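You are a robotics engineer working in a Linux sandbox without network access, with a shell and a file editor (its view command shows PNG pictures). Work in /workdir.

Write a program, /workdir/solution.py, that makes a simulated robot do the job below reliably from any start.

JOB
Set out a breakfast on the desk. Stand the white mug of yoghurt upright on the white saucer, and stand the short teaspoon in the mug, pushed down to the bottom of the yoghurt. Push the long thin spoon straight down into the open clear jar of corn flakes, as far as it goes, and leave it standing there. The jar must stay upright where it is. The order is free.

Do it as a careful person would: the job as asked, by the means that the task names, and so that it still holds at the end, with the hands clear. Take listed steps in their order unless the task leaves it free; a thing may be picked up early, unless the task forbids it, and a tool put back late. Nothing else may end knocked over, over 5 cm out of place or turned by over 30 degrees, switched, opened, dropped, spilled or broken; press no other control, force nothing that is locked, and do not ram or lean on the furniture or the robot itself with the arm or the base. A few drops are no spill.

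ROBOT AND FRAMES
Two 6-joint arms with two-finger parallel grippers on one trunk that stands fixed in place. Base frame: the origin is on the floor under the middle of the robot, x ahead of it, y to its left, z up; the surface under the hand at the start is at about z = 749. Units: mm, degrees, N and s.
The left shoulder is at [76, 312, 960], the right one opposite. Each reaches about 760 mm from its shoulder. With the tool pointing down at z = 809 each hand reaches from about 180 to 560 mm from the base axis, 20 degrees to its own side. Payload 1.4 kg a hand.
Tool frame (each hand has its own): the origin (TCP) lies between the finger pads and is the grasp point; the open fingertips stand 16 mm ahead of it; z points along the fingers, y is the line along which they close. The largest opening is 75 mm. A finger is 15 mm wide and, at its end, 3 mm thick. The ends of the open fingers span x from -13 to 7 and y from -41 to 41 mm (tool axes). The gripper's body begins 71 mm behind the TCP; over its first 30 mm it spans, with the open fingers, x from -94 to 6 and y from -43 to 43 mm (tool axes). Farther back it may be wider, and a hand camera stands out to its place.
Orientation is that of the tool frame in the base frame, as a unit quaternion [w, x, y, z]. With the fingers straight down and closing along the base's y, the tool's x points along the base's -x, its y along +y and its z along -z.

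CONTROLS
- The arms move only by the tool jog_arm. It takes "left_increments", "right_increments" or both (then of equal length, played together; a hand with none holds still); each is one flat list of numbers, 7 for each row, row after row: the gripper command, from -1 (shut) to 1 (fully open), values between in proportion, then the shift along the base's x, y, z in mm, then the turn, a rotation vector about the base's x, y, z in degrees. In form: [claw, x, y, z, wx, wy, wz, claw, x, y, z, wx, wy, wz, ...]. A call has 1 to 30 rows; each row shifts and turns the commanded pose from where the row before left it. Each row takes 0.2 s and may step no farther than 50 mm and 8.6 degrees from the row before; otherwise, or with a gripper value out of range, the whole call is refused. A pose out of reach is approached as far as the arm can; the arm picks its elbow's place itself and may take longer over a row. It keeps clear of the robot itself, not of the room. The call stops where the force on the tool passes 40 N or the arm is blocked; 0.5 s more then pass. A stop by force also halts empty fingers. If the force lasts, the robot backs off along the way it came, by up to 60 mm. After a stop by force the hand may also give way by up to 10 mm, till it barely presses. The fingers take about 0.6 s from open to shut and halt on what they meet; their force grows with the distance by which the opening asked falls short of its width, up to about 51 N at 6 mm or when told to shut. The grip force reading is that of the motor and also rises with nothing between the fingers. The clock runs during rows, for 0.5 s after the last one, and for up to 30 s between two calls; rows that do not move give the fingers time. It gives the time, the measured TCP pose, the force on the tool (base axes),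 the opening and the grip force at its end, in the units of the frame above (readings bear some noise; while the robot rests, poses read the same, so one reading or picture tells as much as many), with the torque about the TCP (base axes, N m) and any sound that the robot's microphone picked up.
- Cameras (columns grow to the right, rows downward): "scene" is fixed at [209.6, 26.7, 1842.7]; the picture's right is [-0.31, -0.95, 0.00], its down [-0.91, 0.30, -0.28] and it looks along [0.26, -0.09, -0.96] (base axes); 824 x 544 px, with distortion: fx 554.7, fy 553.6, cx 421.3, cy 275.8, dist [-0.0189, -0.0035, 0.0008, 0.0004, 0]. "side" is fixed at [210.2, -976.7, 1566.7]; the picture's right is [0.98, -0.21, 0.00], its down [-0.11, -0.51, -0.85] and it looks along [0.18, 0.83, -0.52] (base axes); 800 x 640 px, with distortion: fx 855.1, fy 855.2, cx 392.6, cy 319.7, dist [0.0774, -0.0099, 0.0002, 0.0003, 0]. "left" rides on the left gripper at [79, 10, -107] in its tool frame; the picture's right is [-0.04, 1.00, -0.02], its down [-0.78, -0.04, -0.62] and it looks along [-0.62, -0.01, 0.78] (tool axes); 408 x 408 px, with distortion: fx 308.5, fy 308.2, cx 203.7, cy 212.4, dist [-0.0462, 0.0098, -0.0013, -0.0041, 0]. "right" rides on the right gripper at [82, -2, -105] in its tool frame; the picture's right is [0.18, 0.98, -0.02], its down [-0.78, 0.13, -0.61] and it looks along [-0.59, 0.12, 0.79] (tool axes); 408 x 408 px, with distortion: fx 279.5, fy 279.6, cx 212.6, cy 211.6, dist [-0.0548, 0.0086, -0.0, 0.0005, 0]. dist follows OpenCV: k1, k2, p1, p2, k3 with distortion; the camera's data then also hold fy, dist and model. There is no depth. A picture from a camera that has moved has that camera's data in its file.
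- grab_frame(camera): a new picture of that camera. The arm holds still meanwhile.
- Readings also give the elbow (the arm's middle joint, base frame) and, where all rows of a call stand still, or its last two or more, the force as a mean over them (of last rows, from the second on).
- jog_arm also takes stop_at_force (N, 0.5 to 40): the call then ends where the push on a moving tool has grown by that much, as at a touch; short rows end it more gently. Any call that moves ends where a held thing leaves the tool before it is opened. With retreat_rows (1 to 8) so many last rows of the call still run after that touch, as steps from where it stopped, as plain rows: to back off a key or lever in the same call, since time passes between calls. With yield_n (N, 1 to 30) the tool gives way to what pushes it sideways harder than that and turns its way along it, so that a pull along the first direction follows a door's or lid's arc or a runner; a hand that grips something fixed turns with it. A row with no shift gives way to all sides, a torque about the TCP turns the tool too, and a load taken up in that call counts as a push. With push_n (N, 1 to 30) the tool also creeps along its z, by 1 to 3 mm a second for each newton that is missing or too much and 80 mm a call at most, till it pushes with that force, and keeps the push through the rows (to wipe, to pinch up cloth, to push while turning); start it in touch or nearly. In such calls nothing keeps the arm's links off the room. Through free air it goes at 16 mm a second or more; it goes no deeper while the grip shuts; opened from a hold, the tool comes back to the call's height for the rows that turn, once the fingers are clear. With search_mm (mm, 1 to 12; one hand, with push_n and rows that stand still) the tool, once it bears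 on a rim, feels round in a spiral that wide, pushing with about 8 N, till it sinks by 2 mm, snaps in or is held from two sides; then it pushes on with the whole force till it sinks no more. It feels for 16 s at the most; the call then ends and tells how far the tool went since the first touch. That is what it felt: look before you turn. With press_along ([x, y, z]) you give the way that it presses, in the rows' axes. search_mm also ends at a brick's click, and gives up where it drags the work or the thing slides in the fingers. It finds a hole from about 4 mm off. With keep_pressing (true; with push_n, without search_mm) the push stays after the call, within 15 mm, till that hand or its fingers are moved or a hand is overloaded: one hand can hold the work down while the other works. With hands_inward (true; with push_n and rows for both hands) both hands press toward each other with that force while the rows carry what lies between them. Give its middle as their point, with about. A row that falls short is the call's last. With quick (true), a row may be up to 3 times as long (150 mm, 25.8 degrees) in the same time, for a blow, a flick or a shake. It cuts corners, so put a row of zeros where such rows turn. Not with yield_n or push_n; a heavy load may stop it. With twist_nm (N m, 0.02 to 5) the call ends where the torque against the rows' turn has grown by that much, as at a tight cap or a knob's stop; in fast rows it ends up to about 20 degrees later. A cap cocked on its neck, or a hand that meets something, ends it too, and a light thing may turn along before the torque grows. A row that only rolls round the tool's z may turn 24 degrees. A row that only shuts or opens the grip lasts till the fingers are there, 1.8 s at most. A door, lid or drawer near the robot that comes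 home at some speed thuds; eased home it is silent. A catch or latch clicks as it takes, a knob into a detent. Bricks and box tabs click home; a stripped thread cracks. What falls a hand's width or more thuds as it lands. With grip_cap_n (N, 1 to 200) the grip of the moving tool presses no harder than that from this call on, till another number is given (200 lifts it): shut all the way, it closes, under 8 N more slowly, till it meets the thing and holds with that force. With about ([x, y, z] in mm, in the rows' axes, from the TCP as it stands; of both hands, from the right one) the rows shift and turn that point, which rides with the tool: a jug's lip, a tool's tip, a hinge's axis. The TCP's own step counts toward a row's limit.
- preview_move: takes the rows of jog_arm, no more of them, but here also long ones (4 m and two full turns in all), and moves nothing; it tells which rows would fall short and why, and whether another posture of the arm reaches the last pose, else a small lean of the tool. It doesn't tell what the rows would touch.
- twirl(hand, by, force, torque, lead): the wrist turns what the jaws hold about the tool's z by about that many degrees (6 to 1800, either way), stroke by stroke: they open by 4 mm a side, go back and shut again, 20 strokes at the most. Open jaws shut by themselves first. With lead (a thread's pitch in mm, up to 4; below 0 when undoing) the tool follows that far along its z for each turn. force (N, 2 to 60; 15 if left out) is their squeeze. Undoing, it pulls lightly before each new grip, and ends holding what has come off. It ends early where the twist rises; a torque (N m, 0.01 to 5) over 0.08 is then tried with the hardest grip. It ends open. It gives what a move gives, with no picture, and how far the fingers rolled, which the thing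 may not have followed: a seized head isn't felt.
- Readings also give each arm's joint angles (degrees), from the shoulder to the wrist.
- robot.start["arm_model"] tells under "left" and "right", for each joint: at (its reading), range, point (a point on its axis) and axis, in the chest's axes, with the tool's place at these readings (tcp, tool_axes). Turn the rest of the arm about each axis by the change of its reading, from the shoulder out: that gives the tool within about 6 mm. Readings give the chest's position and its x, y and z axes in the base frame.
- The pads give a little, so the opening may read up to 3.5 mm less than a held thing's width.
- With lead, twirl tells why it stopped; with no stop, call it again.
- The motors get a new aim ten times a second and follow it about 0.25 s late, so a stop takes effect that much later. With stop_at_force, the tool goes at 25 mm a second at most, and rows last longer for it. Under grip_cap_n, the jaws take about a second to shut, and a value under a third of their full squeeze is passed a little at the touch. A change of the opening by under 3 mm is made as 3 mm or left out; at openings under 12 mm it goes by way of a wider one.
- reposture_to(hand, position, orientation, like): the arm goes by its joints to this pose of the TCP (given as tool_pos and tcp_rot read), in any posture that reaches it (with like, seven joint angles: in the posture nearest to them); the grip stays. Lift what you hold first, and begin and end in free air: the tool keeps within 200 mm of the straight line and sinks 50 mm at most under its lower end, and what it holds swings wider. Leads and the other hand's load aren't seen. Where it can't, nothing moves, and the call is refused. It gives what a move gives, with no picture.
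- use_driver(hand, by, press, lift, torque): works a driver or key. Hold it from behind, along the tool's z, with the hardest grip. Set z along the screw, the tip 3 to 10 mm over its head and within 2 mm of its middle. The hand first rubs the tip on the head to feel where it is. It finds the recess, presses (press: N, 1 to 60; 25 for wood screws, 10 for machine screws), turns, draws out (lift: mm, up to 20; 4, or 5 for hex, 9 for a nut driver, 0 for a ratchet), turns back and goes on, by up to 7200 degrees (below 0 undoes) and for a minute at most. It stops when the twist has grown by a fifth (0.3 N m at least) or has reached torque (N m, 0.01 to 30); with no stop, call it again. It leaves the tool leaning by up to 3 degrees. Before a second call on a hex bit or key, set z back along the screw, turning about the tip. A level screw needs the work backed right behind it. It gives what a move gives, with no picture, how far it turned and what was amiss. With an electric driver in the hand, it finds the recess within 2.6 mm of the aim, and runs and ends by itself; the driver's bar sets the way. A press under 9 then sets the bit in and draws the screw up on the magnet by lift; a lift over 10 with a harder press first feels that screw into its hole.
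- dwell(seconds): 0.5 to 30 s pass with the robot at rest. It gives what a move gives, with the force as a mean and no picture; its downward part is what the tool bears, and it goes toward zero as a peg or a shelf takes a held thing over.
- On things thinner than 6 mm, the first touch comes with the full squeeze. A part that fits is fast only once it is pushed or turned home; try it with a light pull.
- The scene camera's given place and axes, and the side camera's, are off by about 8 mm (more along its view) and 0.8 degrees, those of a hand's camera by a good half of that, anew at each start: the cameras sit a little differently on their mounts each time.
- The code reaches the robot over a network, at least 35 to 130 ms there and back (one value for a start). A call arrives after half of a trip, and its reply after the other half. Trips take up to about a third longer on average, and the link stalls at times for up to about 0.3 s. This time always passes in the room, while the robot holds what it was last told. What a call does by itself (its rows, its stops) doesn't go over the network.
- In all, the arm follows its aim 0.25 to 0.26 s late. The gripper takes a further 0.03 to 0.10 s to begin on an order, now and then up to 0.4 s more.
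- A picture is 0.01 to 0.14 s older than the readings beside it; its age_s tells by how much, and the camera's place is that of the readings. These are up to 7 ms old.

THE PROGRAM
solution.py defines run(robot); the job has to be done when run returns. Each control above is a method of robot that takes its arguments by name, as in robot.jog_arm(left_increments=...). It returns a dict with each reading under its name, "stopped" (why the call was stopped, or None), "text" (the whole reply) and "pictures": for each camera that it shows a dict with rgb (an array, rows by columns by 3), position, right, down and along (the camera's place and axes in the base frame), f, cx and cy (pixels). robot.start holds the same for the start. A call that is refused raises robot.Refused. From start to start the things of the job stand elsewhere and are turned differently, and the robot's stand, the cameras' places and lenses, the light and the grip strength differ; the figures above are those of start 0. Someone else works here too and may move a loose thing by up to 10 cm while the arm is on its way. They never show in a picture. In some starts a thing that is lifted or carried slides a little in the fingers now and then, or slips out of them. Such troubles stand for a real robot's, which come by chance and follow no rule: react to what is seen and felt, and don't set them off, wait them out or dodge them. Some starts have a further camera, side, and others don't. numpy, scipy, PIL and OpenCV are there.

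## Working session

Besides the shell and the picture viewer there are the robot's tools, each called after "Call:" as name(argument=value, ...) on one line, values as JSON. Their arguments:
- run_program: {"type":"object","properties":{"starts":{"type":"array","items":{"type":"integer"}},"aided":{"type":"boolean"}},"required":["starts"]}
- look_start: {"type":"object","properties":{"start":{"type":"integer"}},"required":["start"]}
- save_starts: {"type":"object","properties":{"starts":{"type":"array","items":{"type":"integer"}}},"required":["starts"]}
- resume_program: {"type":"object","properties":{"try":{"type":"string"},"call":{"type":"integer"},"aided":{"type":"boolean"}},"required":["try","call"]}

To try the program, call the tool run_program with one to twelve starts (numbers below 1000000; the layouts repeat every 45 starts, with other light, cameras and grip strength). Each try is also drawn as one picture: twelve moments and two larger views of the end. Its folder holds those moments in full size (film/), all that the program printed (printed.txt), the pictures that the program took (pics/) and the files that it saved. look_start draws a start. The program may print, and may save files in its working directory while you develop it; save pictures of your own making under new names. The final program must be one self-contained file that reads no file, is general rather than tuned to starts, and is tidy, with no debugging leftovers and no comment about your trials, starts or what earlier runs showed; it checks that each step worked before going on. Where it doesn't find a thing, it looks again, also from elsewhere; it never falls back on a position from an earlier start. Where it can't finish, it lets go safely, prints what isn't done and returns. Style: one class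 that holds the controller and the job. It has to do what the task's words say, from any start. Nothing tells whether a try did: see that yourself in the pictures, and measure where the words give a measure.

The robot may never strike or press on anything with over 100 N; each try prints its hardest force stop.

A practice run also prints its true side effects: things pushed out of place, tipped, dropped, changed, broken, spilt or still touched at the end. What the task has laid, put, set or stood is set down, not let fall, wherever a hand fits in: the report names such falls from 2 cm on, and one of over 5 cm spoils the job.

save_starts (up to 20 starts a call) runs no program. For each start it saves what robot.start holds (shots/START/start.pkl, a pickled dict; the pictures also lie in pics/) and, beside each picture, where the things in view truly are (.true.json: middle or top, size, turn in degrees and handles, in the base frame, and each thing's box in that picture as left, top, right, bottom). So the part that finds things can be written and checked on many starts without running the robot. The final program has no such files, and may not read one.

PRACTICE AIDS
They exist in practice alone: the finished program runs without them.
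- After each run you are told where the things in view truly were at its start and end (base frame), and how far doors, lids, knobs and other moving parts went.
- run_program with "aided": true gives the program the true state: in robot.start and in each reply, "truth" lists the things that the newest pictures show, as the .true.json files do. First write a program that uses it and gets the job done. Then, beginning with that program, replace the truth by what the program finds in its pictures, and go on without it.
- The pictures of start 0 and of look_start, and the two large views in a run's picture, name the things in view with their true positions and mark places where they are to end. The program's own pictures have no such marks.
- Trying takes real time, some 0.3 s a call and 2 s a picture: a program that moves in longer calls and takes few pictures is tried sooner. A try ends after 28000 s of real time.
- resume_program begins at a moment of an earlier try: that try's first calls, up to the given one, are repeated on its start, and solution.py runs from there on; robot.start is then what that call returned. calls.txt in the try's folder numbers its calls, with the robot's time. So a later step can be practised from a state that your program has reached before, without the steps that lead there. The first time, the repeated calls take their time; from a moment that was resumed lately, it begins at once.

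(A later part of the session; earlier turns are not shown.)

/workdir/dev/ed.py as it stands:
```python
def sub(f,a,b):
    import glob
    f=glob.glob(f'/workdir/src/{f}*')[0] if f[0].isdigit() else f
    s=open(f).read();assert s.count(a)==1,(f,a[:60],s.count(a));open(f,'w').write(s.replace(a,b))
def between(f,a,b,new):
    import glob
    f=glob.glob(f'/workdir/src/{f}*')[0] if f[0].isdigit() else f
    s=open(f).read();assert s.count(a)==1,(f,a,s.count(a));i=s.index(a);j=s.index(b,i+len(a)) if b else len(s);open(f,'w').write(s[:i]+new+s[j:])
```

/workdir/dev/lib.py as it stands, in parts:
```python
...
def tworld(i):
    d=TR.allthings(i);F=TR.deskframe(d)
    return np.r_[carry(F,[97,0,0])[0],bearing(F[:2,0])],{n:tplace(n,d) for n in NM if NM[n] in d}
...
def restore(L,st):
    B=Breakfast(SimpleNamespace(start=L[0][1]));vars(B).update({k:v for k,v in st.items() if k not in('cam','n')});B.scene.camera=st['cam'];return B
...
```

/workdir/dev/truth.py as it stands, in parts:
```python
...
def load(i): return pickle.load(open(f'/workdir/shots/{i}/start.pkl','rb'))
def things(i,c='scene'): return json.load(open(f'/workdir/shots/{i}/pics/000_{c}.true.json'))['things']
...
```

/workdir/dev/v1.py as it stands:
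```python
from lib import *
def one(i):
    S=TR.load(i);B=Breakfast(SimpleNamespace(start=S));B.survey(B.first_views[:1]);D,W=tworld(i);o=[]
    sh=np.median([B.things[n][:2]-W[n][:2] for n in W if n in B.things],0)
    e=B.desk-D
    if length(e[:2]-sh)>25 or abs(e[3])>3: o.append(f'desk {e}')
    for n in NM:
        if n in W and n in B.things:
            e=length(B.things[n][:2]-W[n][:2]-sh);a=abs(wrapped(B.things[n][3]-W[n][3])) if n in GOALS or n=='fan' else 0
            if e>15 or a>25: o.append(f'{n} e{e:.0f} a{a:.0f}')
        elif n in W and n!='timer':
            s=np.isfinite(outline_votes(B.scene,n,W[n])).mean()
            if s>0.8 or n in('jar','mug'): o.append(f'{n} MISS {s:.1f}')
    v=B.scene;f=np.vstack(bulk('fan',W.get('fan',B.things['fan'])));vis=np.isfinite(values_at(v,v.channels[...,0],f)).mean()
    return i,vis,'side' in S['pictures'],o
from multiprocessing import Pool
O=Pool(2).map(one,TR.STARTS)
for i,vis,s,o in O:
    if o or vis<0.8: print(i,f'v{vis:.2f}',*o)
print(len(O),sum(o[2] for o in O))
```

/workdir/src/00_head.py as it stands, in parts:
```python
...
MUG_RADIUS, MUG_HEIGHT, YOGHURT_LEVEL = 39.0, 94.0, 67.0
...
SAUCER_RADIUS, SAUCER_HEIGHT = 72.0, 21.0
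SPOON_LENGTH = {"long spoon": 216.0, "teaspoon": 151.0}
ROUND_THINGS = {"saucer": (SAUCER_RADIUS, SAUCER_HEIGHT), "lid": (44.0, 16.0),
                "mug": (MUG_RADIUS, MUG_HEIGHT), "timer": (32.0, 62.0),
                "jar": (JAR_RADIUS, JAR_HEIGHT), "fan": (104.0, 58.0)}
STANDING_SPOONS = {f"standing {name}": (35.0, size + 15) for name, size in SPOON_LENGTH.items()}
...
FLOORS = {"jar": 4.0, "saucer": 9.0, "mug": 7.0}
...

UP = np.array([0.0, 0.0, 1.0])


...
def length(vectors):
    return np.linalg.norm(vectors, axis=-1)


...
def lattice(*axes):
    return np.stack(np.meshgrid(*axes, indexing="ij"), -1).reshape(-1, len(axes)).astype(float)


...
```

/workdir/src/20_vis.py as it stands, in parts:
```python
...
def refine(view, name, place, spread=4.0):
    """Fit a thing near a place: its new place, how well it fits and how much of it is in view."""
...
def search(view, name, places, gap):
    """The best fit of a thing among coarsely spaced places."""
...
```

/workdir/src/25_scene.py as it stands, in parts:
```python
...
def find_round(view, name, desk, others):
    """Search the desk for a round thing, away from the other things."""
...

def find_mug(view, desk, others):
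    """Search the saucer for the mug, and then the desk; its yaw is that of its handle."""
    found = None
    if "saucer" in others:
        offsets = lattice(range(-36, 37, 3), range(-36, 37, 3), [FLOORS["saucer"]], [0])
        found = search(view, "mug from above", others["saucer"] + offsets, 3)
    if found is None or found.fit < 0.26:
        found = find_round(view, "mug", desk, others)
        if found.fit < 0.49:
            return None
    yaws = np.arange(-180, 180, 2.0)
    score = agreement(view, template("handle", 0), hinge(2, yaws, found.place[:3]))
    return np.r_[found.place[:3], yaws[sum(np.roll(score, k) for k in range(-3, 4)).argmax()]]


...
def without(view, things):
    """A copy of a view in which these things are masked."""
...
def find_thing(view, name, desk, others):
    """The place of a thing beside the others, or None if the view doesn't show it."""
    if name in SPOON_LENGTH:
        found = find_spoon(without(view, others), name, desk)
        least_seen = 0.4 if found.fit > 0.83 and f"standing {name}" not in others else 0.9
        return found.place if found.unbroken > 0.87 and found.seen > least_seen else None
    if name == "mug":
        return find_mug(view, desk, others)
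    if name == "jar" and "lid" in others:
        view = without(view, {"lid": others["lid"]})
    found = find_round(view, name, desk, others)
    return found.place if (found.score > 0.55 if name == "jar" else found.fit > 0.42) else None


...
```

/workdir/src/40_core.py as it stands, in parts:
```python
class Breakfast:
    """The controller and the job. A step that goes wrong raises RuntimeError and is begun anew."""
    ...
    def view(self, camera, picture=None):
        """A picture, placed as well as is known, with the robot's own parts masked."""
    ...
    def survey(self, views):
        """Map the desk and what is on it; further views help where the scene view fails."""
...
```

```bash
cd /tmp/bash_jobs.1000/b8dff18de046; cat stdout; tail -n 8 stderr
```

```text
3 v1.00 timer e21 a0
5 v0.42
7 v0.90 fan e17 a21
9 v0.53
11 v0.35
12 v0.09 fan e11 a42
15 v0.98 timer e16 a0
16 v0.78
18 v0.55 fan e8 a103
20 v0.56 fan e18 a119
22 v0.76
28 v0.49 fan e21 a5
31 v1.00 fan e21 a10
32 v0.25 fan e8 a46
41 v0.67
65 v0.65 fan e9 a79
1001 v0.43
1004 v1.00 fan e17 a13
1005 v0.60 fan e5 a82
1008 v0.92 timer e16 a0
1009 v0.77 desk [-18.9  -6.6   3.    0.4] fan e48 a73
1010 v0.97 fan e19 a5
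1018 v0.51 fan e23 a1
1020 v0.84 desk [-13.2 -16.3   8.    0.6]
1027 v0.52 fan e26 a10
1034 v0.39
1036 v0.32
1038 v0.55
1044 v0.44
1045 v0.64
1046 v0.37
1047 v0.52
1048 v0.71
1052 v0.39
1053 v0.25
1054 v0.84 fan e24 a13
1055 v0.00 fan e21 a18
1056 v0.69 timer e26 a0
1057 v0.91 fan e18 a11
1059 v1.00 mug e3 a154
1063 v0.62 fan e17 a12
1999 v0.80 fan e12 a28 teaspoon MISS 0.9
3000 v0.61
3004 v1.00 lid e18 a0
3007 v0.40
3010 v1.00 mug MISS 1.0 fan e21 a32
3011 v0.92 timer e18 a0 fan e17 a5
3012 v0.28 desk [ 19.5 -23.1   0.   -0.4]
3013 v0.77 fan e29 a24
3014 v0.75
3015 v0.98 fan e18 a93
3018 v0.94 fan e15 a1
3020 v1.00 fan e29 a13
3023 v1.00 fan e17 a4
3024 v1.00 fan e20 a0
3028 v0.19
3029 v1.00 fan e16 a11
3031 v0.66 fan e9 a29
3032 v0.58
3033 v1.00 mug e2 a160
3035 v0.00
3037 v0.36
3041 v1.00 fan e19 a16
3042 v0.80 mug e283 a107
3043 v1.00 mug e156 a106
3044 v0.35 fan e6 a28
3048 v0.85 desk [-2.6  7.8 -8.   0.1] fan e34 a87
3049 v0.53
3050 v0.78 fan e24 a8
3057 v0.66 fan e10 a102
3058 v0.93 desk [ -5.5 -58.1  -6.   -0.5]
3059 v0.75
3060 v0.72 fan e24 a9
3063 v0.45
3066 v0.87 timer e23 a0
3069 v0.41 timer e18 a0
3073 v0.77
3075 v0.80
3078 v0.31 fan e26 a95
3080 v0.70
3081 v0.95 timer e22 a0
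3082 v0.79 fan e19 a11
3084 v1.00 mug e5 a152 fan e15 a11
3088 v0.57 mug e161 a58 fan e24 a19
3090 v0.68 fan e17 a6
3091 v0.53 fan e20 a10
3094 v1.00 desk [-19.1 -20.1  -4.   -0.6] fan e28 a7
3097 v1.00 fan e22 a2
3101 v1.00 fan e26 a4
3102 v0.19
3104 v0.40 fan e6 a26
3106 v1.00 fan e17 a4
3110 v0.50
3113 v1.00 mug MISS 1.0 fan e7 a67
3114 v0.28
3115 v0.88 fan e34 a1
3117 v0.68
3118 v0.14 fan e16 a17
3120 v0.93 fan e22 a91
3123 v0.15 fan e8 a79
3124 v0.32
3125 v0.77
3127 v0.61 fan e5 a34
3133 v0.48 fan e20 a15
3134 v0.95 desk [  4.7   1.7 -10.    5.2]
3144 v1.00 desk [-0.5 35.5 -2.  -0.8]
243 243

real	13m56.624s
user	25m58.786s
sys	0m56.475s
```

```bash
cd /workdir/dev; export OMP_NUM_THREADS=1 OPENBLAS_NUM_THREADS=1; cat fake.py; time python3 fake.py
```

```text
from lib import *
import io,contextlib
class Fake:
    class Refused(Exception): pass
    def __init__(s,i):
        s.start=TR.load(i);s.r=dict(s.start);s.T={h:TR.read_pose(s.start,h) for h in SIDE};s.n=0;s.rows=0
    def grab_frame(s,camera): return s.start
    def jog_arm(s,**k):
        s.n+=1
        for h in SIDE:
            for r in np.reshape(k.get(h+'_increments',[]),(-1,7)):
                T=s.T[h];s.T[h]=pose(r[4:],T[:3,3]+r[1:4])@shifted(T,-T[:3,3]);s.rows+=1
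                s.r[h+'_width']=max(10,(r[0]+1)*37.5)
            q=joints_for(arm_model(h,0*ARM_DOUBT),s.T[h])
            q[[0,4,5]]*=-SIDE[h];q[4]+=90;s.r[h+'_joint angles']=np.insert(q,2,0)
        s.r['stopped']=None;return dict(s.r)
class Sim(Breakfast):
    def survey(s,v): s.desk=s.D;s.height=s.D[2];s.things={k:v.copy() for k,v in s.W.items()};s.scene=v[0]
    def calibrate(s,h):
        v=s.viewpoints(h,6);s.out.append(f'cal{h[0]}'+('' if len(v)==6 else f'({len(v)})'))
        for p in v: s.travel(h,p)
        s.calibrated.add(h)
    def confirm(s,names):
        if s.held:
            n=sorted(names)[-1];s.out.append('v%d'%np.isfinite(outline_votes(s.view('scene'),n,s.things[n])).sum())
    def close_look(s,h,n): pass
    def slide(s,h,t,g,f=0): return super().slide(h,t,max(g,0),99)
    def release(s,rise):
        p=s.held;super().release(rise)
        if p.name not in s.things: del s.W[p.name];s.W['standing '+p.name]=s.things['standing '+p.name]
        else: s.W[p.name]=s.things[p.name]+[0,0,9*p.final,0]
    def glide(s,h,g,l):
        z=[];st=s.step
        s.step=lambda h,t:(st(h,t),z.append((t@inverse(s.held.hold))[2,3]-s.height))
        try: super().glide(h,g,l)
        finally: del s.step
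        if z and max(z)>l+8: s.out.append('HIGH%d'%max(z))
    def note(s,*w):
        if w[0]=='plan' and w[2] in s.calibrated: s.out.append(f'|{w[1][0]}{w[2][0].upper()}{"" if w[3] else "~"}{w[4]:.0f}')
        if w[0]=='TROUBLE': s.out.append(f'!{w[1]}')
def make(i):
    R=Fake(i);B=Sim(R);B.D,B.W=tworld(i);B.out=[];return R,B
def one(i):
    t0=time.time();R,B=make(i)
    with contextlib.redirect_stdout(io.StringIO()): B.run()
    return f'{i} {time.time()-t0:.0f}s {len(B.done)} '+' '.join(B.out)[:200]
if __name__=='__main__':
    from multiprocessing import Pool
    for o in Pool(2).imap(one,[int(a) for a in sys.argv[1:]] or [i for i in TR.STARTS if i<45]): print(o,flush=True)
0 9s 3 call |lL~16 |lL28 v19 calr |mR26 v34 |tR28 v38
1 11s 3 !no hand has room to bring the long spoon to the jar calr |mR~14 |mR30 v30 |tR~17 |tR24 v64 |lR~-29 call |lL~-9 |lL28 v30
2 5s 3 call |lL28 v22 calr |mR26 v32 |tR28 v38
3 5s 3 calr |lR~9 call |lL25 v39 |mR~15 |mR26 v22 |tL19 v44
4 9s 3 call |lL26 v23 calr |mR~17 |mR30 v10 |tL~21 |tL28 v46
5 9s 3 call |lL20 v39 calr |mR~17 |mR29 v24 |tR18 v64
6 5s 3 call |lL28 v22 calr |mR26 v36 |tR~21 |tR28 v44
7 10s 3 call |lL~20 |lL28 v40 calr |mR~16 |mR30 v22 |tR28 v56
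8 8s 3 call |lL16 v35 calr |mR~0 |mR29 v20 |tL~21 |tL28 v42
9 4s 3 calr |lR~1 |lR28 v40 |mR26 v40 |tR28 v64
10 12s 3 call |lL~22 |lL28 v35 calr |mR~17 |mR30 v30 |tR28 v64
11 5s 3 call |lL23 v18 calr |mR26 v52 |tR28 v48
12 7s 3 call |lL~5 |lL16 v41 calr |mR~15 |mR30 v26 |tR11 v64
13 4s 3 calr |lR20 v20 |mR~15 |mR29 v8 |tR28 v54
14 8s 3 call |lL~22 |lL28 v39 calr |mR~12 |mR30 v12 |tL28 v52
15 6s 3 call |lL~22 |lL28 v22 calr |mR26 v46 |tR~21 |tR28 v64
16 7s 3 call |lL~4 |lL27 v21 calr |mR26 v38 |tL~21 |tR28 v48
17 6s 3 call |lL21 v23 calr |mR26 v26 |tR28 v38
18 5s 3 calr |lR18 v32 |mR~17 |mR30 v14 |tR26 v62
19 8s 3 call |lL~22 |lL28 v38 !no hand has room to bring the mug to the saucer calr |mR~-29 |mR29 v18 |tR28 v34
20 5s 3 call |lL~10 |lL26 v20 |mL25 v16 |tL~21 |tL28 v58
21 10s 3 call |lL~22 |lL28 v24 calr |mR~15 |mR29 v44 |tR~21 |tR28 v52
22 6s 3 call calr |lL~22 |lR28 v42 |mR26 v36 |tR~21 |tR28 v54
24 5s 3 calr |lR28 v36 |mR~17 |mR30 v30 |tR~17 |tR28 v52
26 8s 3 call |lL14 v35 calr |mR26 v52 |tL~21 |tR28 v64
27 9s 3 call |lL~22 |lL28 v22 calr |mR~15 |mR30 v36 |tR28 v64
28 3s 3 calr |lR19 v40 |mR26 v52 |tR28 v64
29 7s 3 call |lL26 v41 calr |mR~15 |mR29 v30 |tL~21 |tR28 v54
30 6s 3 call |lL20 v40 calr |mR26 v32 |tR28 v52
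31 13s 3 call |lL~6 |lL17 v42 calr |mR~17 |mR29 v20 |tL~21 |tR28 v60
32 6s 3 call |lL~17 |lL28 v30 calr |mR26 v38 |tR28 v56
33 7s 3 call |lL24 v38 calr |mR~13 |mR29 v16 |tR28 v30
34 6s 3 call |lL26 v24 |mL~13 calr |mR26 v24 |tL~21 |tL28 v40
35 3s 3 calr |lR21 v28 |mR26 v46 |tR~21 |tR28 v30
36 7s 3 call |lL24 v20 calr |mR~17 |mR30 v38 |tR28 v64
37 4s 3 calr |lR~9 |lR28 v39 |mR26 v46 |tR~21 |tR28 v54
38 4s 3 calr |lR~22 |lR28 v40 |mR26 v36 |tR26 v32
39 7s 3 call |lL25 v20 calr |mR~12 |mR29 v52 |tR28 v36
40 10s 3 call |lL28 v24 calr |mR~17 |mR29 v52 |tR24 v32
41 9s 3 call |lL26 v39 calr |mR~17 |mR29 v20 |tR28 v50
42 8s 3 calr |lR23 v40 |mR~17 |mR30 v22 |tR28 v64
43 9s 3 call |lL~16 |lL24 v21 calr |mR~15 |mR29 v40 |tR21 v46
44 7s 3 call |lL~14 |lL28 v39 calr |mR26 v34 |tR15 v62
real	2m33.406s
user	4m46.558s
sys	0m9.388s
```

```bash
cd /workdir/dev; export OMP_NUM_THREADS=1 OPENBLAS_NUM_THREADS=1; cat v2.py mont.py; cat > g9.py <<'EOF'
from lib import *
for i in map(int,sys.argv[1:]):
    S=TR.load(i);B=Breakfast(SimpleNamespace(start=S));B.survey(B.first_views[:1]);D,W=tworld(i);v=B.scene
    oth={k:p for k,p in B.things.items() if k in('fan','saucer','lid')}
    offsets = lattice(range(-36, 37, 3), range(-36, 37, 3), [FLOORS["saucer"]], [0])
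    a=search(v,"mug from above",oth['saucer']+offsets,3) if 'saucer' in oth else None
    b=find_round(v,'mug',B.desk,oth);t=refine(v,'mug',np.r_[W['mug'][:2],749,0],10)
    print(i,'true',W['mug'],'saucer',oth.get('saucer'),'\n  above',a,'\n  desk',b,'\n  truth',t)
EOF
python3 g9.py 3042 3043 3088 3010 3113; python3 v2.py 3042 3043 3088 3010 3113 3058
```

```text
from lib import *
ims=[]
for i in map(int,sys.argv[1:]):
    S=TR.load(i);B=Breakfast(SimpleNamespace(start=S));B.survey(B.first_views[:1]);D,W=tworld(i);v=B.scene;pic=S['pictures']['scene']
    im=draw(pic,v,np.vstack([np.vstack(bulk(n,p)) for n,p in B.things.items()]),False,k=1);ims.append(im)
    print(i,set(W)-set(B.things),find_round(v,'jar',B.desk,{k:p for k,p in B.things.items() if k!='jar'}),W['jar'],B.things.get('mug'),W['mug'])
cv2.imwrite('m1.png',mont(ims,2))
import cv2,sys,numpy as np
def mont(ims,cols,w=None,labels=None):
    out=[]
    for i,im in enumerate(ims):
        if isinstance(im,str): im=cv2.imread(im)
        if im is None: im=np.zeros((100,100,3),np.uint8)
        if w: im=cv2.resize(im,(w,int(im.shape[0]*w/im.shape[1])),interpolation=cv2.INTER_AREA if w<im.shape[1] else cv2.INTER_CUBIC)
        im=im.copy()
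        if labels: cv2.putText(im,str(labels[i]),(4,16),0,0.55,(0,255,255),2)
        out.append(im)
    H=max(o.shape[0] for o in out);W=max(o.shape[1] for o in out)
    R=(len(out)+cols-1)//cols
    M=np.zeros((R*H,cols*W,3),np.uint8)
    for i,o in enumerate(out): M[i//cols*H:i//cols*H+o.shape[0],i%cols*W:i%cols*W+o.shape[1]]=o
    return M
if __name__=='__main__':
    import os
    fs=sys.argv[4:]
    cv2.imwrite(sys.argv[1],mont(fs,int(sys.argv[2]),int(sys.argv[3]) or None,[os.path.basename(f)[:-4] for f in fs]))
3042 true [ 734.  -197.8  754.   123. ] saucer [ 547.  -244.2  749.     0. ] 
  above namespace(place=array([ 581.5, -247.5,  758. ,    0. ]), score=np.float64(0.16257368727443935), seen=np.float64(1.0), fit=np.float64(0.17879720193586154), unbroken=np.float64(0.5763888888888888)) 
  desk namespace(place=array([747.2,  75.8, 749. ,   0. ]), score=np.float64(0.3042205029151875), seen=np.float64(0.4032258064516129), fit=np.float64(0.6110658625477443), unbroken=np.float64(0.8)) 
  truth namespace(place=array([ 720.6, -209.4,  749. ,    0. ]), score=np.float64(0.7377309885268266), seen=np.float64(1.0), fit=np.float64(0.7724952728446671), unbroken=np.float64(0.9193548387096774))
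3043 true [ 647.3 -369.4  755.    84. ] saucer [ 491.2 -298.8  749.     0. ] 
  above namespace(place=array([ 505.3, -276.8,  758. ,    0. ]), score=np.float64(0.2071951285308377), seen=np.float64(0.7083333333333334), fit=np.float64(0.2824409885632579), unbroken=np.float64(0.6666666666666666)) 
  desk namespace(place=array([ 639.4, -361.9,  749. ,    0. ]), score=np.float64(0.8484139807719641), seen=np.float64(1.0), fit=np.float64(0.8757730898767944), unbroken=np.float64(0.9838709677419355)) 
  truth namespace(place=array([ 639.4, -361.8,  749. ,    0. ]), score=np.float64(0.8482648572519448), seen=np.float64(1.0), fit=np.float64(0.8759130448112596), unbroken=np.float64(0.9838709677419355))
3088 true [ 647.3 -369.4  755.    84. ] saucer [ 519.5 -314.2  749.     0. ] 
  above namespace(place=array([ 535.9, -277.3,  758. ,    0. ]), score=np.float64(0.20405995046764497), seen=np.float64(0.6805555555555556), fit=np.float64(0.26713962539613506), unbroken=np.float64(0.6530612244897959)) 
  desk namespace(place=array([ 669.6, -375. ,  749. ,    0. ]), score=np.float64(0.7888445453739085), seen=np.float64(1.0), fit=np.float64(0.8251204535683252), unbroken=np.float64(0.9354838709677419)) 
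  truth namespace(place=array([ 669.5, -374.9,  749. ,    0. ]), score=np.float64(0.7884045519140771), seen=np.float64(1.0), fit=np.float64(0.8257922083418714), unbroken=np.float64(0.9354838709677419))
3010 true [ 711.7 -210.2  753.    22. ] saucer [ 596.9 -176.6  749.     0. ] 
  above namespace(place=array([ 636.7, -165.2,  758. ,    0. ]), score=np.float64(0.14527233153056637), seen=np.float64(1.0), fit=np.float64(0.13318633315606204), unbroken=np.float64(0.5416666666666666)) 
  desk namespace(place=array([781.2,  41.4, 749. ,   0. ]), score=np.float64(0.26049361241912544), seen=np.float64(0.5161290322580645), fit=np.float64(0.44292287229209354), unbroken=np.float64(0.59375)) 
  truth namespace(place=array([ 728.8, -207.8,  749. ,    0. ]), score=np.float64(0.7608229130517036), seen=np.float64(1.0), fit=np.float64(0.806623571397147), unbroken=np.float64(1.0))
3113 true [ 743.3  -45.   745.  -138. ] saucer [523.3 -85.3 749.    0. ] 
  above namespace(place=array([560.7, -60.4, 758. ,   0. ]), score=np.float64(0.135423121717829), seen=np.float64(1.0), fit=np.float64(0.10287663845874594), unbroken=np.float64(0.5555555555555556)) 
  desk namespace(place=array([453., 362., 749.,   0.]), score=np.float64(0.2794627015802161), seen=np.float64(0.7741935483870968), fit=np.float64(0.35869317139833123), unbroken=np.float64(0.6458333333333334)) 
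  truth namespace(place=array([731.8, -52. , 749. ,   0. ]), score=np.float64(0.6952137839895962), seen=np.float64(1.0), fit=np.float64(0.7360078416330244), unbroken=np.float64(0.9516129032258065))
3042 {'timer'} namespace(place=array([590.3, -40.1, 749. ,   0. ]), score=np.float64(1.068823574965534), seen=np.float64(1.0), fit=np.float64(0.6638540844182231), unbroken=np.float64(0.8571428571428571)) [600. -31. 754.  35.] [ 747.2   75.8  749.  -130. ] [ 734.  -197.8  754.   123. ]
3043 {'timer'} namespace(place=array([ 509.7, -128.1,  749. ,    0. ]), score=np.float64(1.3143318871690735), seen=np.float64(1.0), fit=np.float64(0.9039392505208895), unbroken=np.float64(1.0)) [ 518. -134.  755.   89.] [ 505.3 -276.8  758.  -170. ] [ 647.3 -369.4  755.    84. ]
3088 set() namespace(place=array([ 536., -138.,  749.,    0.]), score=np.float64(1.1764181332727832), seen=np.float64(1.0), fit=np.float64(0.8105164987520603), unbroken=np.float64(0.9591836734693877)) [ 518. -134.  755.   89.] [ 535.9 -277.3  758.   142. ] [ 647.3 -369.4  755.    84. ]
3010 {'mug'} namespace(place=array([647.,  37., 749.,   0.]), score=np.float64(1.0919600597320391), seen=np.float64(1.0), fit=np.float64(0.785010907449454), unbroken=np.float64(1.0)) [630.  33. 753.  43.] None [ 711.7 -210.2  753.    22. ]
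3113 {'mug', 'timer'} namespace(place=array([538.2, 116.3, 749. ,   0. ]), score=np.float64(1.0794589985093088), seen=np.float64(1.0), fit=np.float64(0.711748306722742), unbroken=np.float64(0.8775510204081632)) [549. 123. 745. 107.] None [ 743.3  -45.   745.  -138. ]
3058 set() namespace(place=array([479.5, 137.1, 749. ,   0. ]), score=np.float64(1.0734869825104136), seen=np.float64(1.0), fit=np.float64(0.7974758171889672), unbroken=np.float64(0.8979591836734694)) [459. 126. 755.  -9.] [724.8 -49.5 749.  -90. ] [696.4 -55.5 755.  -88. ]
```

View /workdir/dev/m1.png

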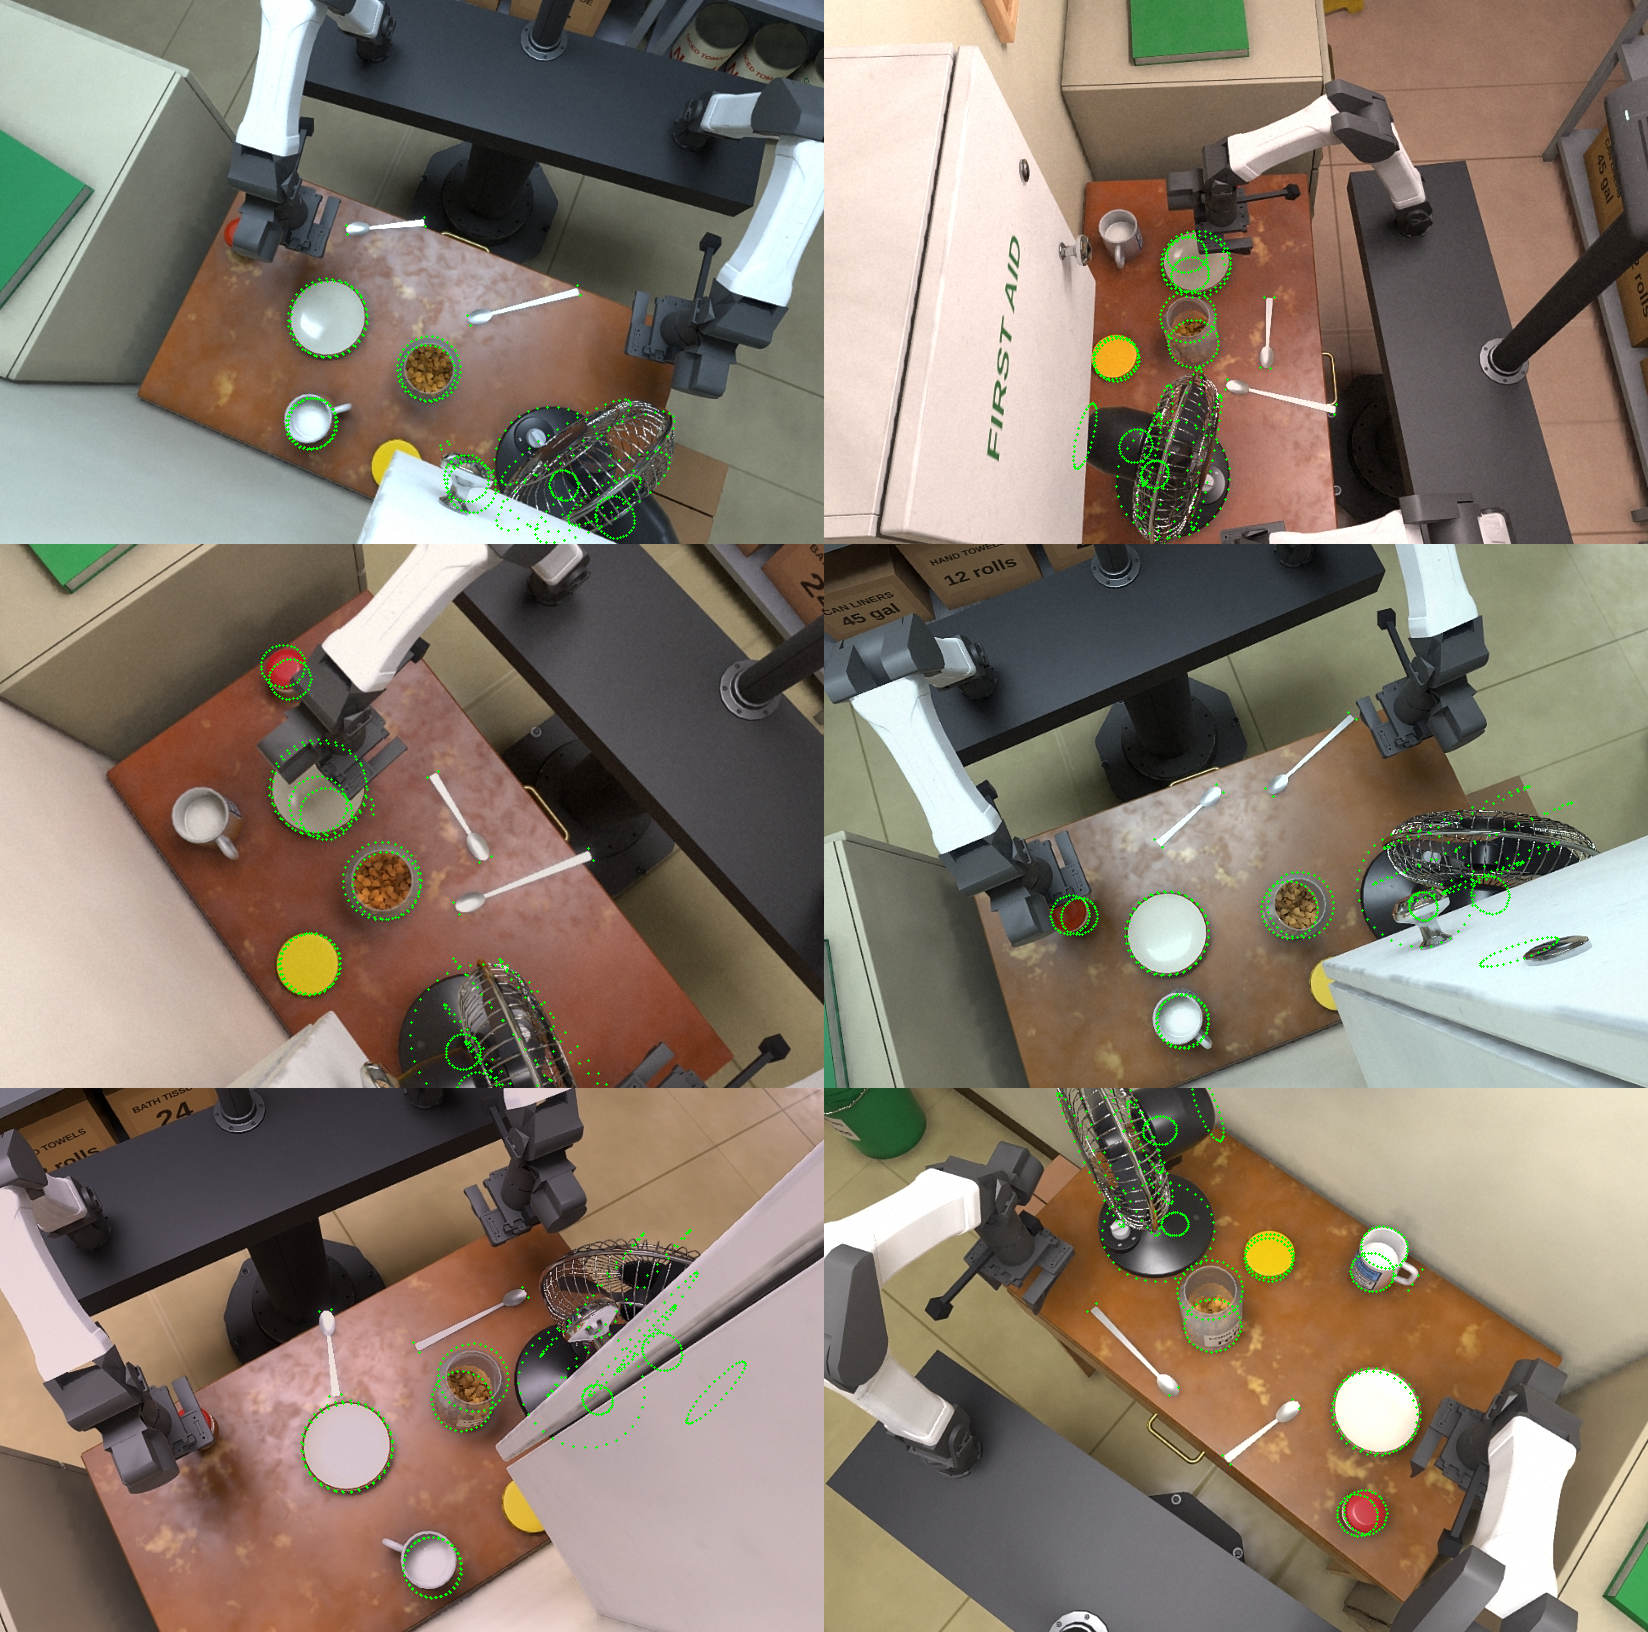

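```bash
cd /workdir/dev; export OMP_NUM_THREADS=1 OPENBLAS_NUM_THREADS=1; cat > g10.py <<'EOF'
from lib import *
def one(i):
    S=TR.load(i);B=Breakfast(SimpleNamespace(start=S));D,W=tworld(i);v=B.first_views[0]
    D[2]=749
    n=next(n for n in ('saucer','jar','mug') if n in W)
    sh=refine(v,n,np.r_[W[n][:2],749,0],14).place-np.r_[W[n][:2],749,0]
    desk=refine(v,'desk',D+sh,8).place;v=without(v,{'cupboard':desk})
    Wc={k:np.r_[p[:2],749,p[3]]+sh for k,p in W.items()};o={}
    for n,before in (('saucer',['fan']),('mug',['fan','saucer']),('lid',['fan','saucer','mug']),('timer',['fan','saucer','mug','lid'])):
        oth={k:Wc[k] for k in before if k in Wc}
        if n not in W: continue
        a=find_round(v,n,desk,oth);b=find_round(v,n,desk,{**oth,n:Wc[n]})
        o[n]=[i,length((a.place-Wc[n])[:2]),a.score,a.fit,a.seen,b.score,b.fit,b.seen]
    return o
from multiprocessing import Pool
O=Pool(2).map(one,TR.STARTS);pickle.dump(O,open('g10.pkl','wb'))
np.set_printoptions(precision=2)
for n in ('saucer','mug','lid','timer'):
    A=np.array([o[n] for o in O if n in o]);ok=A[:,1]<25
    print(n,len(A),'wrong',A[~ok,:5].round(2).tolist())
    print('  true score',np.sort(A[ok,2])[:8],'fit',np.sort(A[ok,3])[:8])
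    print('  false score',np.sort(A[ok,5])[-8:],'fit',np.sort(A[ok,6])[-8:],np.median(A[ok,5:7],0))
EOF
time python3 g10.py
```

```text
saucer 243 wrong [[1057.0, 226.91, 0.24, 0.28, 1.0]]
  true score [0.46 0.48 0.5  0.5  0.55 0.56 0.6  0.62] fit [0.81 0.85 0.9  0.92 0.92 0.93 0.93 0.94]
  false score [0.38 0.39 0.39 0.4  0.4  0.4  0.41 0.46] fit [0.45 0.45 0.46 0.46 0.48 0.52 0.54 0.58] [0.31 0.36]
mug 243 wrong []
  true score [0.61 0.66 0.66 0.66 0.67 0.67 0.68 0.68] fit [0.7  0.7  0.71 0.72 0.72 0.72 0.73 0.73]
  false score [0.5  0.51 0.51 0.51 0.52 0.52 0.53 0.61] fit [0.54 0.54 0.54 0.55 0.59 0.62 0.69 0.98] [0.34 0.36]
lid 148 wrong []
  true score [0.41 0.54 0.55 0.6  0.6  0.6  0.61 0.61] fit [0.56 0.56 0.62 0.63 0.63 0.65 0.67 0.68]
  false score [0.44 0.44 0.44 0.45 0.45 0.45 0.45 0.46] fit [0.44 0.44 0.45 0.45 0.45 0.45 0.46 0.49] [0.34 0.34]
timer 243 wrong [[2.0, 412.73, 0.2, 0.2, 1.0], [4.0, 618.88, 0.26, 0.26, 1.0], [6.0, 860.61, 0.21, 0.23, 0.86], [7.0, 353.24, 0.2, 0.2, 1.0], [8.0, 565.97, 0.22, 0.22, 1.0], [10.0, 366.28, 0.32, 0.32, 1.0], [12.0, 347.87, 0.19, 0.19, 1.0], [13.0, 331.6, 0.26, 0.26, 1.0], [17.0, 782.41, 0.28, 0.28, 1.0], [18.0, 382.98, 0.29, 0.29, 1.0], [19.0, 457.96, 0.2, 0.2, 1.0], [21.0, 432.81, 0.25, 0.25, 1.0], [22.0, 652.66, 0.25, 0.25, 1.0], [24.0, 873.47, 0.22, 0.22, 1.0], [27.0, 419.89, 0.17, 0.17, 1.0], [28.0, 327.5, 0.23, 0.23, 1.0], [30.0, 750.57, 0.26, 0.26, 1.0], [32.0, 379.44, 0.2, 0.2, 1.0], [33.0, 708.19, 0.2, 0.2, 1.0], [35.0, 345.1, 0.23, 0.3, 0.64], [36.0, 773.27, 0.24, 0.24, 1.0], [37.0, 291.66, 0.26, 0.26, 1.0], [39.0, 317.29, 0.23, 0.23, 1.0], [40.0, 177.62, 0.19, 0.19, 1.0], [41.0, 426.47, 0.31, 0.31, 1.0], [42.0, 435.84, 0.21, 0.21, 1.0], [44.0, 436.1, 0.21, 0.21, 1.0], [83.0, 816.17, 0.21, 0.21, 1.0], [1000.0,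 379.34, 0.24, 0.24, 1.0], [1001.0, 438.25, 0.26, 0.26, 1.0], [1002.0, 368.65, 0.29, 0.29, 1.0], [1003.0, 325.79, 0.25, 0.25, 1.0], [1005.0, 370.55, 0.27, 0.27, 1.0], [1007.0, 402.71, 0.38, 0.38, 1.0], [1009.0, 453.21, 0.22, 0.22, 1.0], [1012.0, 359.94, 0.23, 0.23, 1.0], [1014.0, 457.55, 0.3, 0.3, 1.0], [1016.0, 376.27, 0.19, 0.21, 0.81], [1017.0, 803.97, 0.17, 0.21, 0.61], [1018.0, 272.25, 0.26, 0.26, 1.0], [1020.0, 410.77, 0.18, 0.18, 1.0], [1022.0, 784.93, 0.36, 0.36, 1.0], [1023.0, 719.56, 0.17, 0.17, 1.0], [1025.0, 812.81, 0.28, 0.28, 1.0], [1026.0, 830.16, 0.24, 0.24, 1.0], [1027.0, 306.76, 0.24, 0.24, 1.0], [1028.0, 775.63, 0.22, 0.22, 1.0], [1029.0, 344.41, 0.21, 0.21, 1.0], [1030.0, 488.0, 0.26, 0.26, 1.0], [1031.0, 849.36, 0.28, 0.28, 1.0], [1034.0, 408.97, 0.34, 0.34, 1.0], [1037.0, 300.07, 0.19, 0.21, 0.81], [1039.0, 494.31, 0.25, 0.25, 1.0], [1041.0, 336.15, 0.26, 0.26, 1.0], [1042.0, 376.07, 0.22, 0.22, 1.0], [1043.0, 525.54, 0.23, 0.23, 1.0], [1045.0, 280.03, 0.28, 0.28, 1.0], [1047.0, 788.14, 0.24, 0.25, 0.94], [1050.0, 435.62, 0.26, 0.26, 1.0], [1052.0, 300.61, 0.23, 0.23, 1.0], [1054.0, 687.35, 0.2, 0.2, 1.0], [1056.0, 25.59, 0.35, 0.45, 0.71], [1057.0, 668.84, 0.25, 0.25, 1.0], [1059.0, 349.59, 0.19, 0.19, 1.0], [1063.0, 264.84, 0.25, 0.25, 1.0], [1999.0, 466.78, 0.19, 0.19, 1.0], [3000.0, 390.29, 0.27, 0.27, 1.0], [3002.0, 291.66, 0.21, 0.29, 0.58], [3003.0, 814.06, 0.26, 0.26, 1.0], [3005.0, 736.24, 0.31, 0.37, 0.75], [3006.0, 834.02, 0.28, 0.28, 1.0], [3007.0, 308.88, 0.26, 0.26, 1.0], [3009.0, 348.09, 0.28, 0.28, 1.0], [3012.0, 408.44, 0.34, 0.34, 1.0], [3014.0, 423.95, 0.23, 0.23, 1.0], [3016.0, 436.53, 0.34, 0.34, 1.0], [3017.0, 315.9, 0.23, 0.23, 1.0], [3019.0, 494.64, 0.27, 0.27, 1.0], [3021.0, 386.57, 0.24, 0.24, 1.0], [3022.0, 815.99, 0.28, 0.28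, 1.0], [3025.0, 282.89, 0.31, 0.31, 1.0], [3026.0, 428.43, 0.23, 0.23, 1.0], [3027.0, 358.98, 0.31, 0.31, 1.0], [3028.0, 320.12, 0.18, 0.18, 1.0], [3032.0, 317.98, 0.23, 0.23, 1.0], [3033.0, 374.71, 0.16, 0.16, 1.0], [3034.0, 451.11, 0.21, 0.21, 1.0], [3037.0, 388.51, 0.22, 0.22, 1.0], [3039.0, 465.14, 0.23, 0.23, 1.0], [3041.0, 456.83, 0.22, 0.22, 1.0], [3042.0, 424.04, 0.32, 0.32, 1.0], [3043.0, 272.03, 0.24, 0.24, 1.0], [3045.0, 411.18, 0.25, 0.25, 1.0], [3047.0, 771.45, 0.3, 0.3, 1.0], [3048.0, 626.29, 0.22, 0.22, 1.0], [3051.0, 363.73, 0.18, 0.18, 1.0], [3052.0, 526.03, 0.25, 0.25, 1.0], [3053.0, 342.33, 0.2, 0.2, 1.0], [3054.0, 352.01, 0.33, 0.33, 1.0], [3055.0, 709.33, 0.22, 0.26, 0.75], [3056.0, 786.21, 0.29, 0.29, 1.0], [3057.0, 415.35, 0.2, 0.2, 1.0], [3062.0, 273.98, 0.22, 0.28, 0.64], [3064.0, 399.93, 0.2, 0.2, 1.0], [3066.0, 26.48, 0.22, 0.46, 0.32], [3067.0, 354.06, 0.26, 0.26, 1.0], [3068.0, 542.67, 0.24, 0.24, 1.0], [3070.0, 799.96, 0.25, 0.25, 1.0], [3071.0, 434.41, 0.23, 0.23, 1.0], [3072.0, 448.32, 0.25, 0.25, 1.0], [3073.0, 651.55, 0.24, 0.24, 1.0], [3077.0, 803.22, 0.22, 0.22, 1.0], [3079.0, 456.51, 0.31, 0.31, 1.0], [3082.0, 363.71, 0.2, 0.2, 1.0], [3084.0, 878.58, 0.34, 0.34, 1.0], [3086.0, 442.99, 0.24, 0.24, 1.0], [3090.0, 685.36, 0.26, 0.26, 1.0], [3092.0, 787.48, 0.26, 0.26, 1.0], [3093.0, 491.65, 0.22, 0.22, 1.0], [3095.0, 733.68, 0.25, 0.28, 0.83], [3096.0, 829.88, 0.23, 0.23, 1.0], [3097.0, 518.07, 0.3, 0.3, 1.0], [3099.0, 760.48, 0.28, 0.28, 1.0], [3100.0, 482.87, 0.23, 0.23, 1.0], [3101.0, 423.56, 0.19, 0.19, 1.0], [3102.0, 352.73, 0.24, 0.24, 1.0], [3104.0, 685.08, 0.29, 0.29, 1.0], [3107.0, 410.41, 0.27, 0.27, 1.0], [3110.0, 419.57, 0.19, 0.19, 1.0], [3111.0, 388.43, 0.2, 0.2, 1.0], [3112.0, 339.35, 0.21, 0.21, 1.0], [3113.0, 568.56, 0.23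, 0.23, 1.0], [3115.0, 608.78, 0.26, 0.26, 1.0], [3116.0, 440.78, 0.24, 0.24, 1.0], [3117.0, 367.57, 0.28, 0.28, 1.0], [3118.0, 322.73, 0.26, 0.26, 1.0], [3120.0, 455.0, 0.28, 0.28, 1.0], [3122.0, 307.41, 0.21, 0.21, 1.0], [3123.0, 402.1, 0.24, 0.24, 1.0], [3124.0, 443.31, 0.25, 0.25, 1.0], [3126.0, 564.3, 0.25, 0.25, 1.0], [3127.0, 365.52, 0.25, 0.25, 1.0], [3129.0, 349.73, 0.23, 0.23, 1.0], [3132.0, 831.94, 0.21, 0.21, 1.0], [3133.0, 264.54, 0.27, 0.27, 1.0], [3135.0, 320.08, 0.2, 0.25, 0.64], [3136.0, 438.27, 0.21, 0.21, 1.0], [3137.0, 134.54, 0.22, 0.27, 0.69], [3138.0, 576.5, 0.19, 0.19, 1.0], [3140.0, 831.93, 0.28, 0.28, 1.0], [3141.0, 818.27, 0.29, 0.29, 1.0], [3142.0, 295.62, 0.32, 0.39, 0.75], [3143.0, 442.53, 0.31, 0.31, 1.0], [3144.0, 358.97, 0.23, 0.23, 1.0], [3145.0, 489.23, 0.19, 0.19, 1.0]]
  true score [0.2  0.2  0.22 0.23 0.26 0.26 0.27 0.27] fit [0.36 0.37 0.37 0.38 0.42 0.44 0.44 0.45]
  false score [0.29 0.31 0.31 0.31 0.32 0.32 0.33 0.39] fit [0.31 0.31 0.31 0.31 0.32 0.32 0.33 0.39] [0.23 0.23]
real	5m17.540s
user	9m30.230s
sys	0m43.894s
```

```bash
cd /workdir/dev; export OMP_NUM_THREADS=1 OPENBLAS_NUM_THREADS=1; ls -d ../runs/*/log.pkl | wc -l; cat > g11.py <<'EOF'
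from lib import *
def one(f):
    L=pickle.load(open(f,'rb'))
    try:
        c,r,st=[l for l in L if l[0]=='scene'][-1];B=restore(L,st)
        if 'mug' not in B.done: return
        v=without(B.view('scene',r['pictures']['scene']),{'cupboard':B.desk})
        oth={'fan':B.things['fan']}
    except Exception as e: return
    s=find_round(v,'saucer',B.desk,oth);oth['saucer']=s.place
    offsets = lattice(range(-36, 37, 3), range(-36, 37, 3), [FLOORS["saucer"]], [0])
    a=search(v,"mug from above",s.place+offsets,3);b=find_round(v,'mug',B.desk,oth);t=find_round(v,'timer',B.desk,oth)
    return s.fit,s.score,a.fit,b.score,t.fit,a.fit/b.score
from multiprocessing import Pool
A=np.array([o for o in Pool(2).map(one,sorted(glob.glob('/workdir/runs/*/log.pkl'))) if o]);np.set_printoptions(precision=2)
print(len(A));print(np.sort(A,0)[:10].T);print(np.sort(A,0)[-5:].T)
EOF
time python3 g11.py
```

```text
66
40
[[0.53 0.62 0.7  0.71 0.71 0.72 0.74 0.76 0.76 0.77]
 [0.51 0.64 0.67 0.68 0.7  0.71 0.71 0.73 0.75 0.75]
 [0.4  0.42 0.43 0.45 0.45 0.45 0.46 0.46 0.47 0.48]
 [0.15 0.16 0.16 0.2  0.2  0.21 0.22 0.3  0.3  0.32]
 [0.45 0.45 0.48 0.5  0.51 0.53 0.54 0.57 0.58 0.58]
 [0.87 0.95 0.97 1.03 1.04 1.05 1.08 1.09 1.09 1.12]]
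[[0.94 0.94 0.96 0.96 0.96]
 [0.93 0.93 0.95 0.96 0.97]
 [0.56 0.57 0.57 0.57 0.58]
 [0.47 0.5  0.51 0.51 0.52]
 [0.71 0.71 0.71 0.73 0.77]
 [2.6  2.7  2.76 2.85 3.87]]
real	0m42.130s
user	1m4.272s
sys	0m6.667s
```

```bash
cd /workdir/dev; export OMP_NUM_THREADS=1 OPENBLAS_NUM_THREADS=1; cat > e51.py <<'EOF'
from ed import *
between('25','def find_mug(view, desk, others):','    yaws = np.arange(-180, 180, 2.0)','''def find_mug(view, desk, others):
    """Search the desk and the saucer for the mug; its yaw is that of its handle."""
    on_desk = find_round(view, "mug", desk, others)
    found = on_desk if on_desk.fit > LEAST_FIT["mug"] else None
    if "saucer" in others:
        offsets = lattice(range(-36, 37, 3), range(-36, 37, 3), [FLOORS["saucer"]], [0])
        on_saucer = search(view, "mug from above", others["saucer"] + offsets, 3)
        if on_saucer.fit > 0.6 * max(on_desk.score, 0.45):
            found = on_saucer
    if found is None:
        return None
''')
sub('25','''    return found.place if (found.score > 0.55 if name == "jar" else found.fit > 0.42) else None
''','''    return found.place if (found.score if name == "jar" else found.fit) > LEAST_FIT[name] else None
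''')
sub('00','''ROUND_THINGS = {"saucer": (SAUCER_RADIUS, SAUCER_HEIGHT), "lid": (44.0, 16.0),
                "mug": (MUG_RADIUS, MUG_HEIGHT), "timer": (32.0, 62.0),
''','''ROUND_THINGS = {"saucer": (SAUCER_RADIUS, SAUCER_HEIGHT), "mug": (MUG_RADIUS, MUG_HEIGHT),
                "lid": (44.0, 16.0), "timer": (32.0, 62.0),
''')
sub('00','''
UP = np.array''','''
# How well a picture has to agree with a thing's template, from -1 to 1, to count as showing it.
LEAST_FIT = {"saucer": 0.42, "mug": 0.49, "lid": 0.52, "timer": 0.42, "jar": 0.55}

UP = np.array''')
EOF
python3 e51.py; sed -i 's/O=Pool(2).map(one,TR.STARTS)/O=Pool(2).map(one,[int(a) for a in sys.argv[1:]] or TR.STARTS)/; s/if o or vis<0.8:/if o:/' v1.py; python3 v1.py 3042 3043 3088 3010 3113 1999 3033 3084 1059 3134; python3 v2.py 3033 3084 1059 1999 | cut -c1-30
```

```text
3088 v0.57 fan e25 a19
3010 v1.00 fan e21 a32 teaspoon MISS 1.0
3113 v1.00 fan e7 a67
1999 v0.80 fan e12 a28 teaspoon MISS 0.9
3033 v1.00 mug e2 a160
3084 v1.00 mug e5 a152 fan e15 a11
1059 v1.00 mug e3 a154
3134 v0.95 desk [  4.7   1.7 -10.    5.2]
10 10
3033 {'timer'} namespace(place
3084 {'timer'} namespace(place
1059 {'timer'} namespace(place
1999 {'teaspoon', 'timer'} nam
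```

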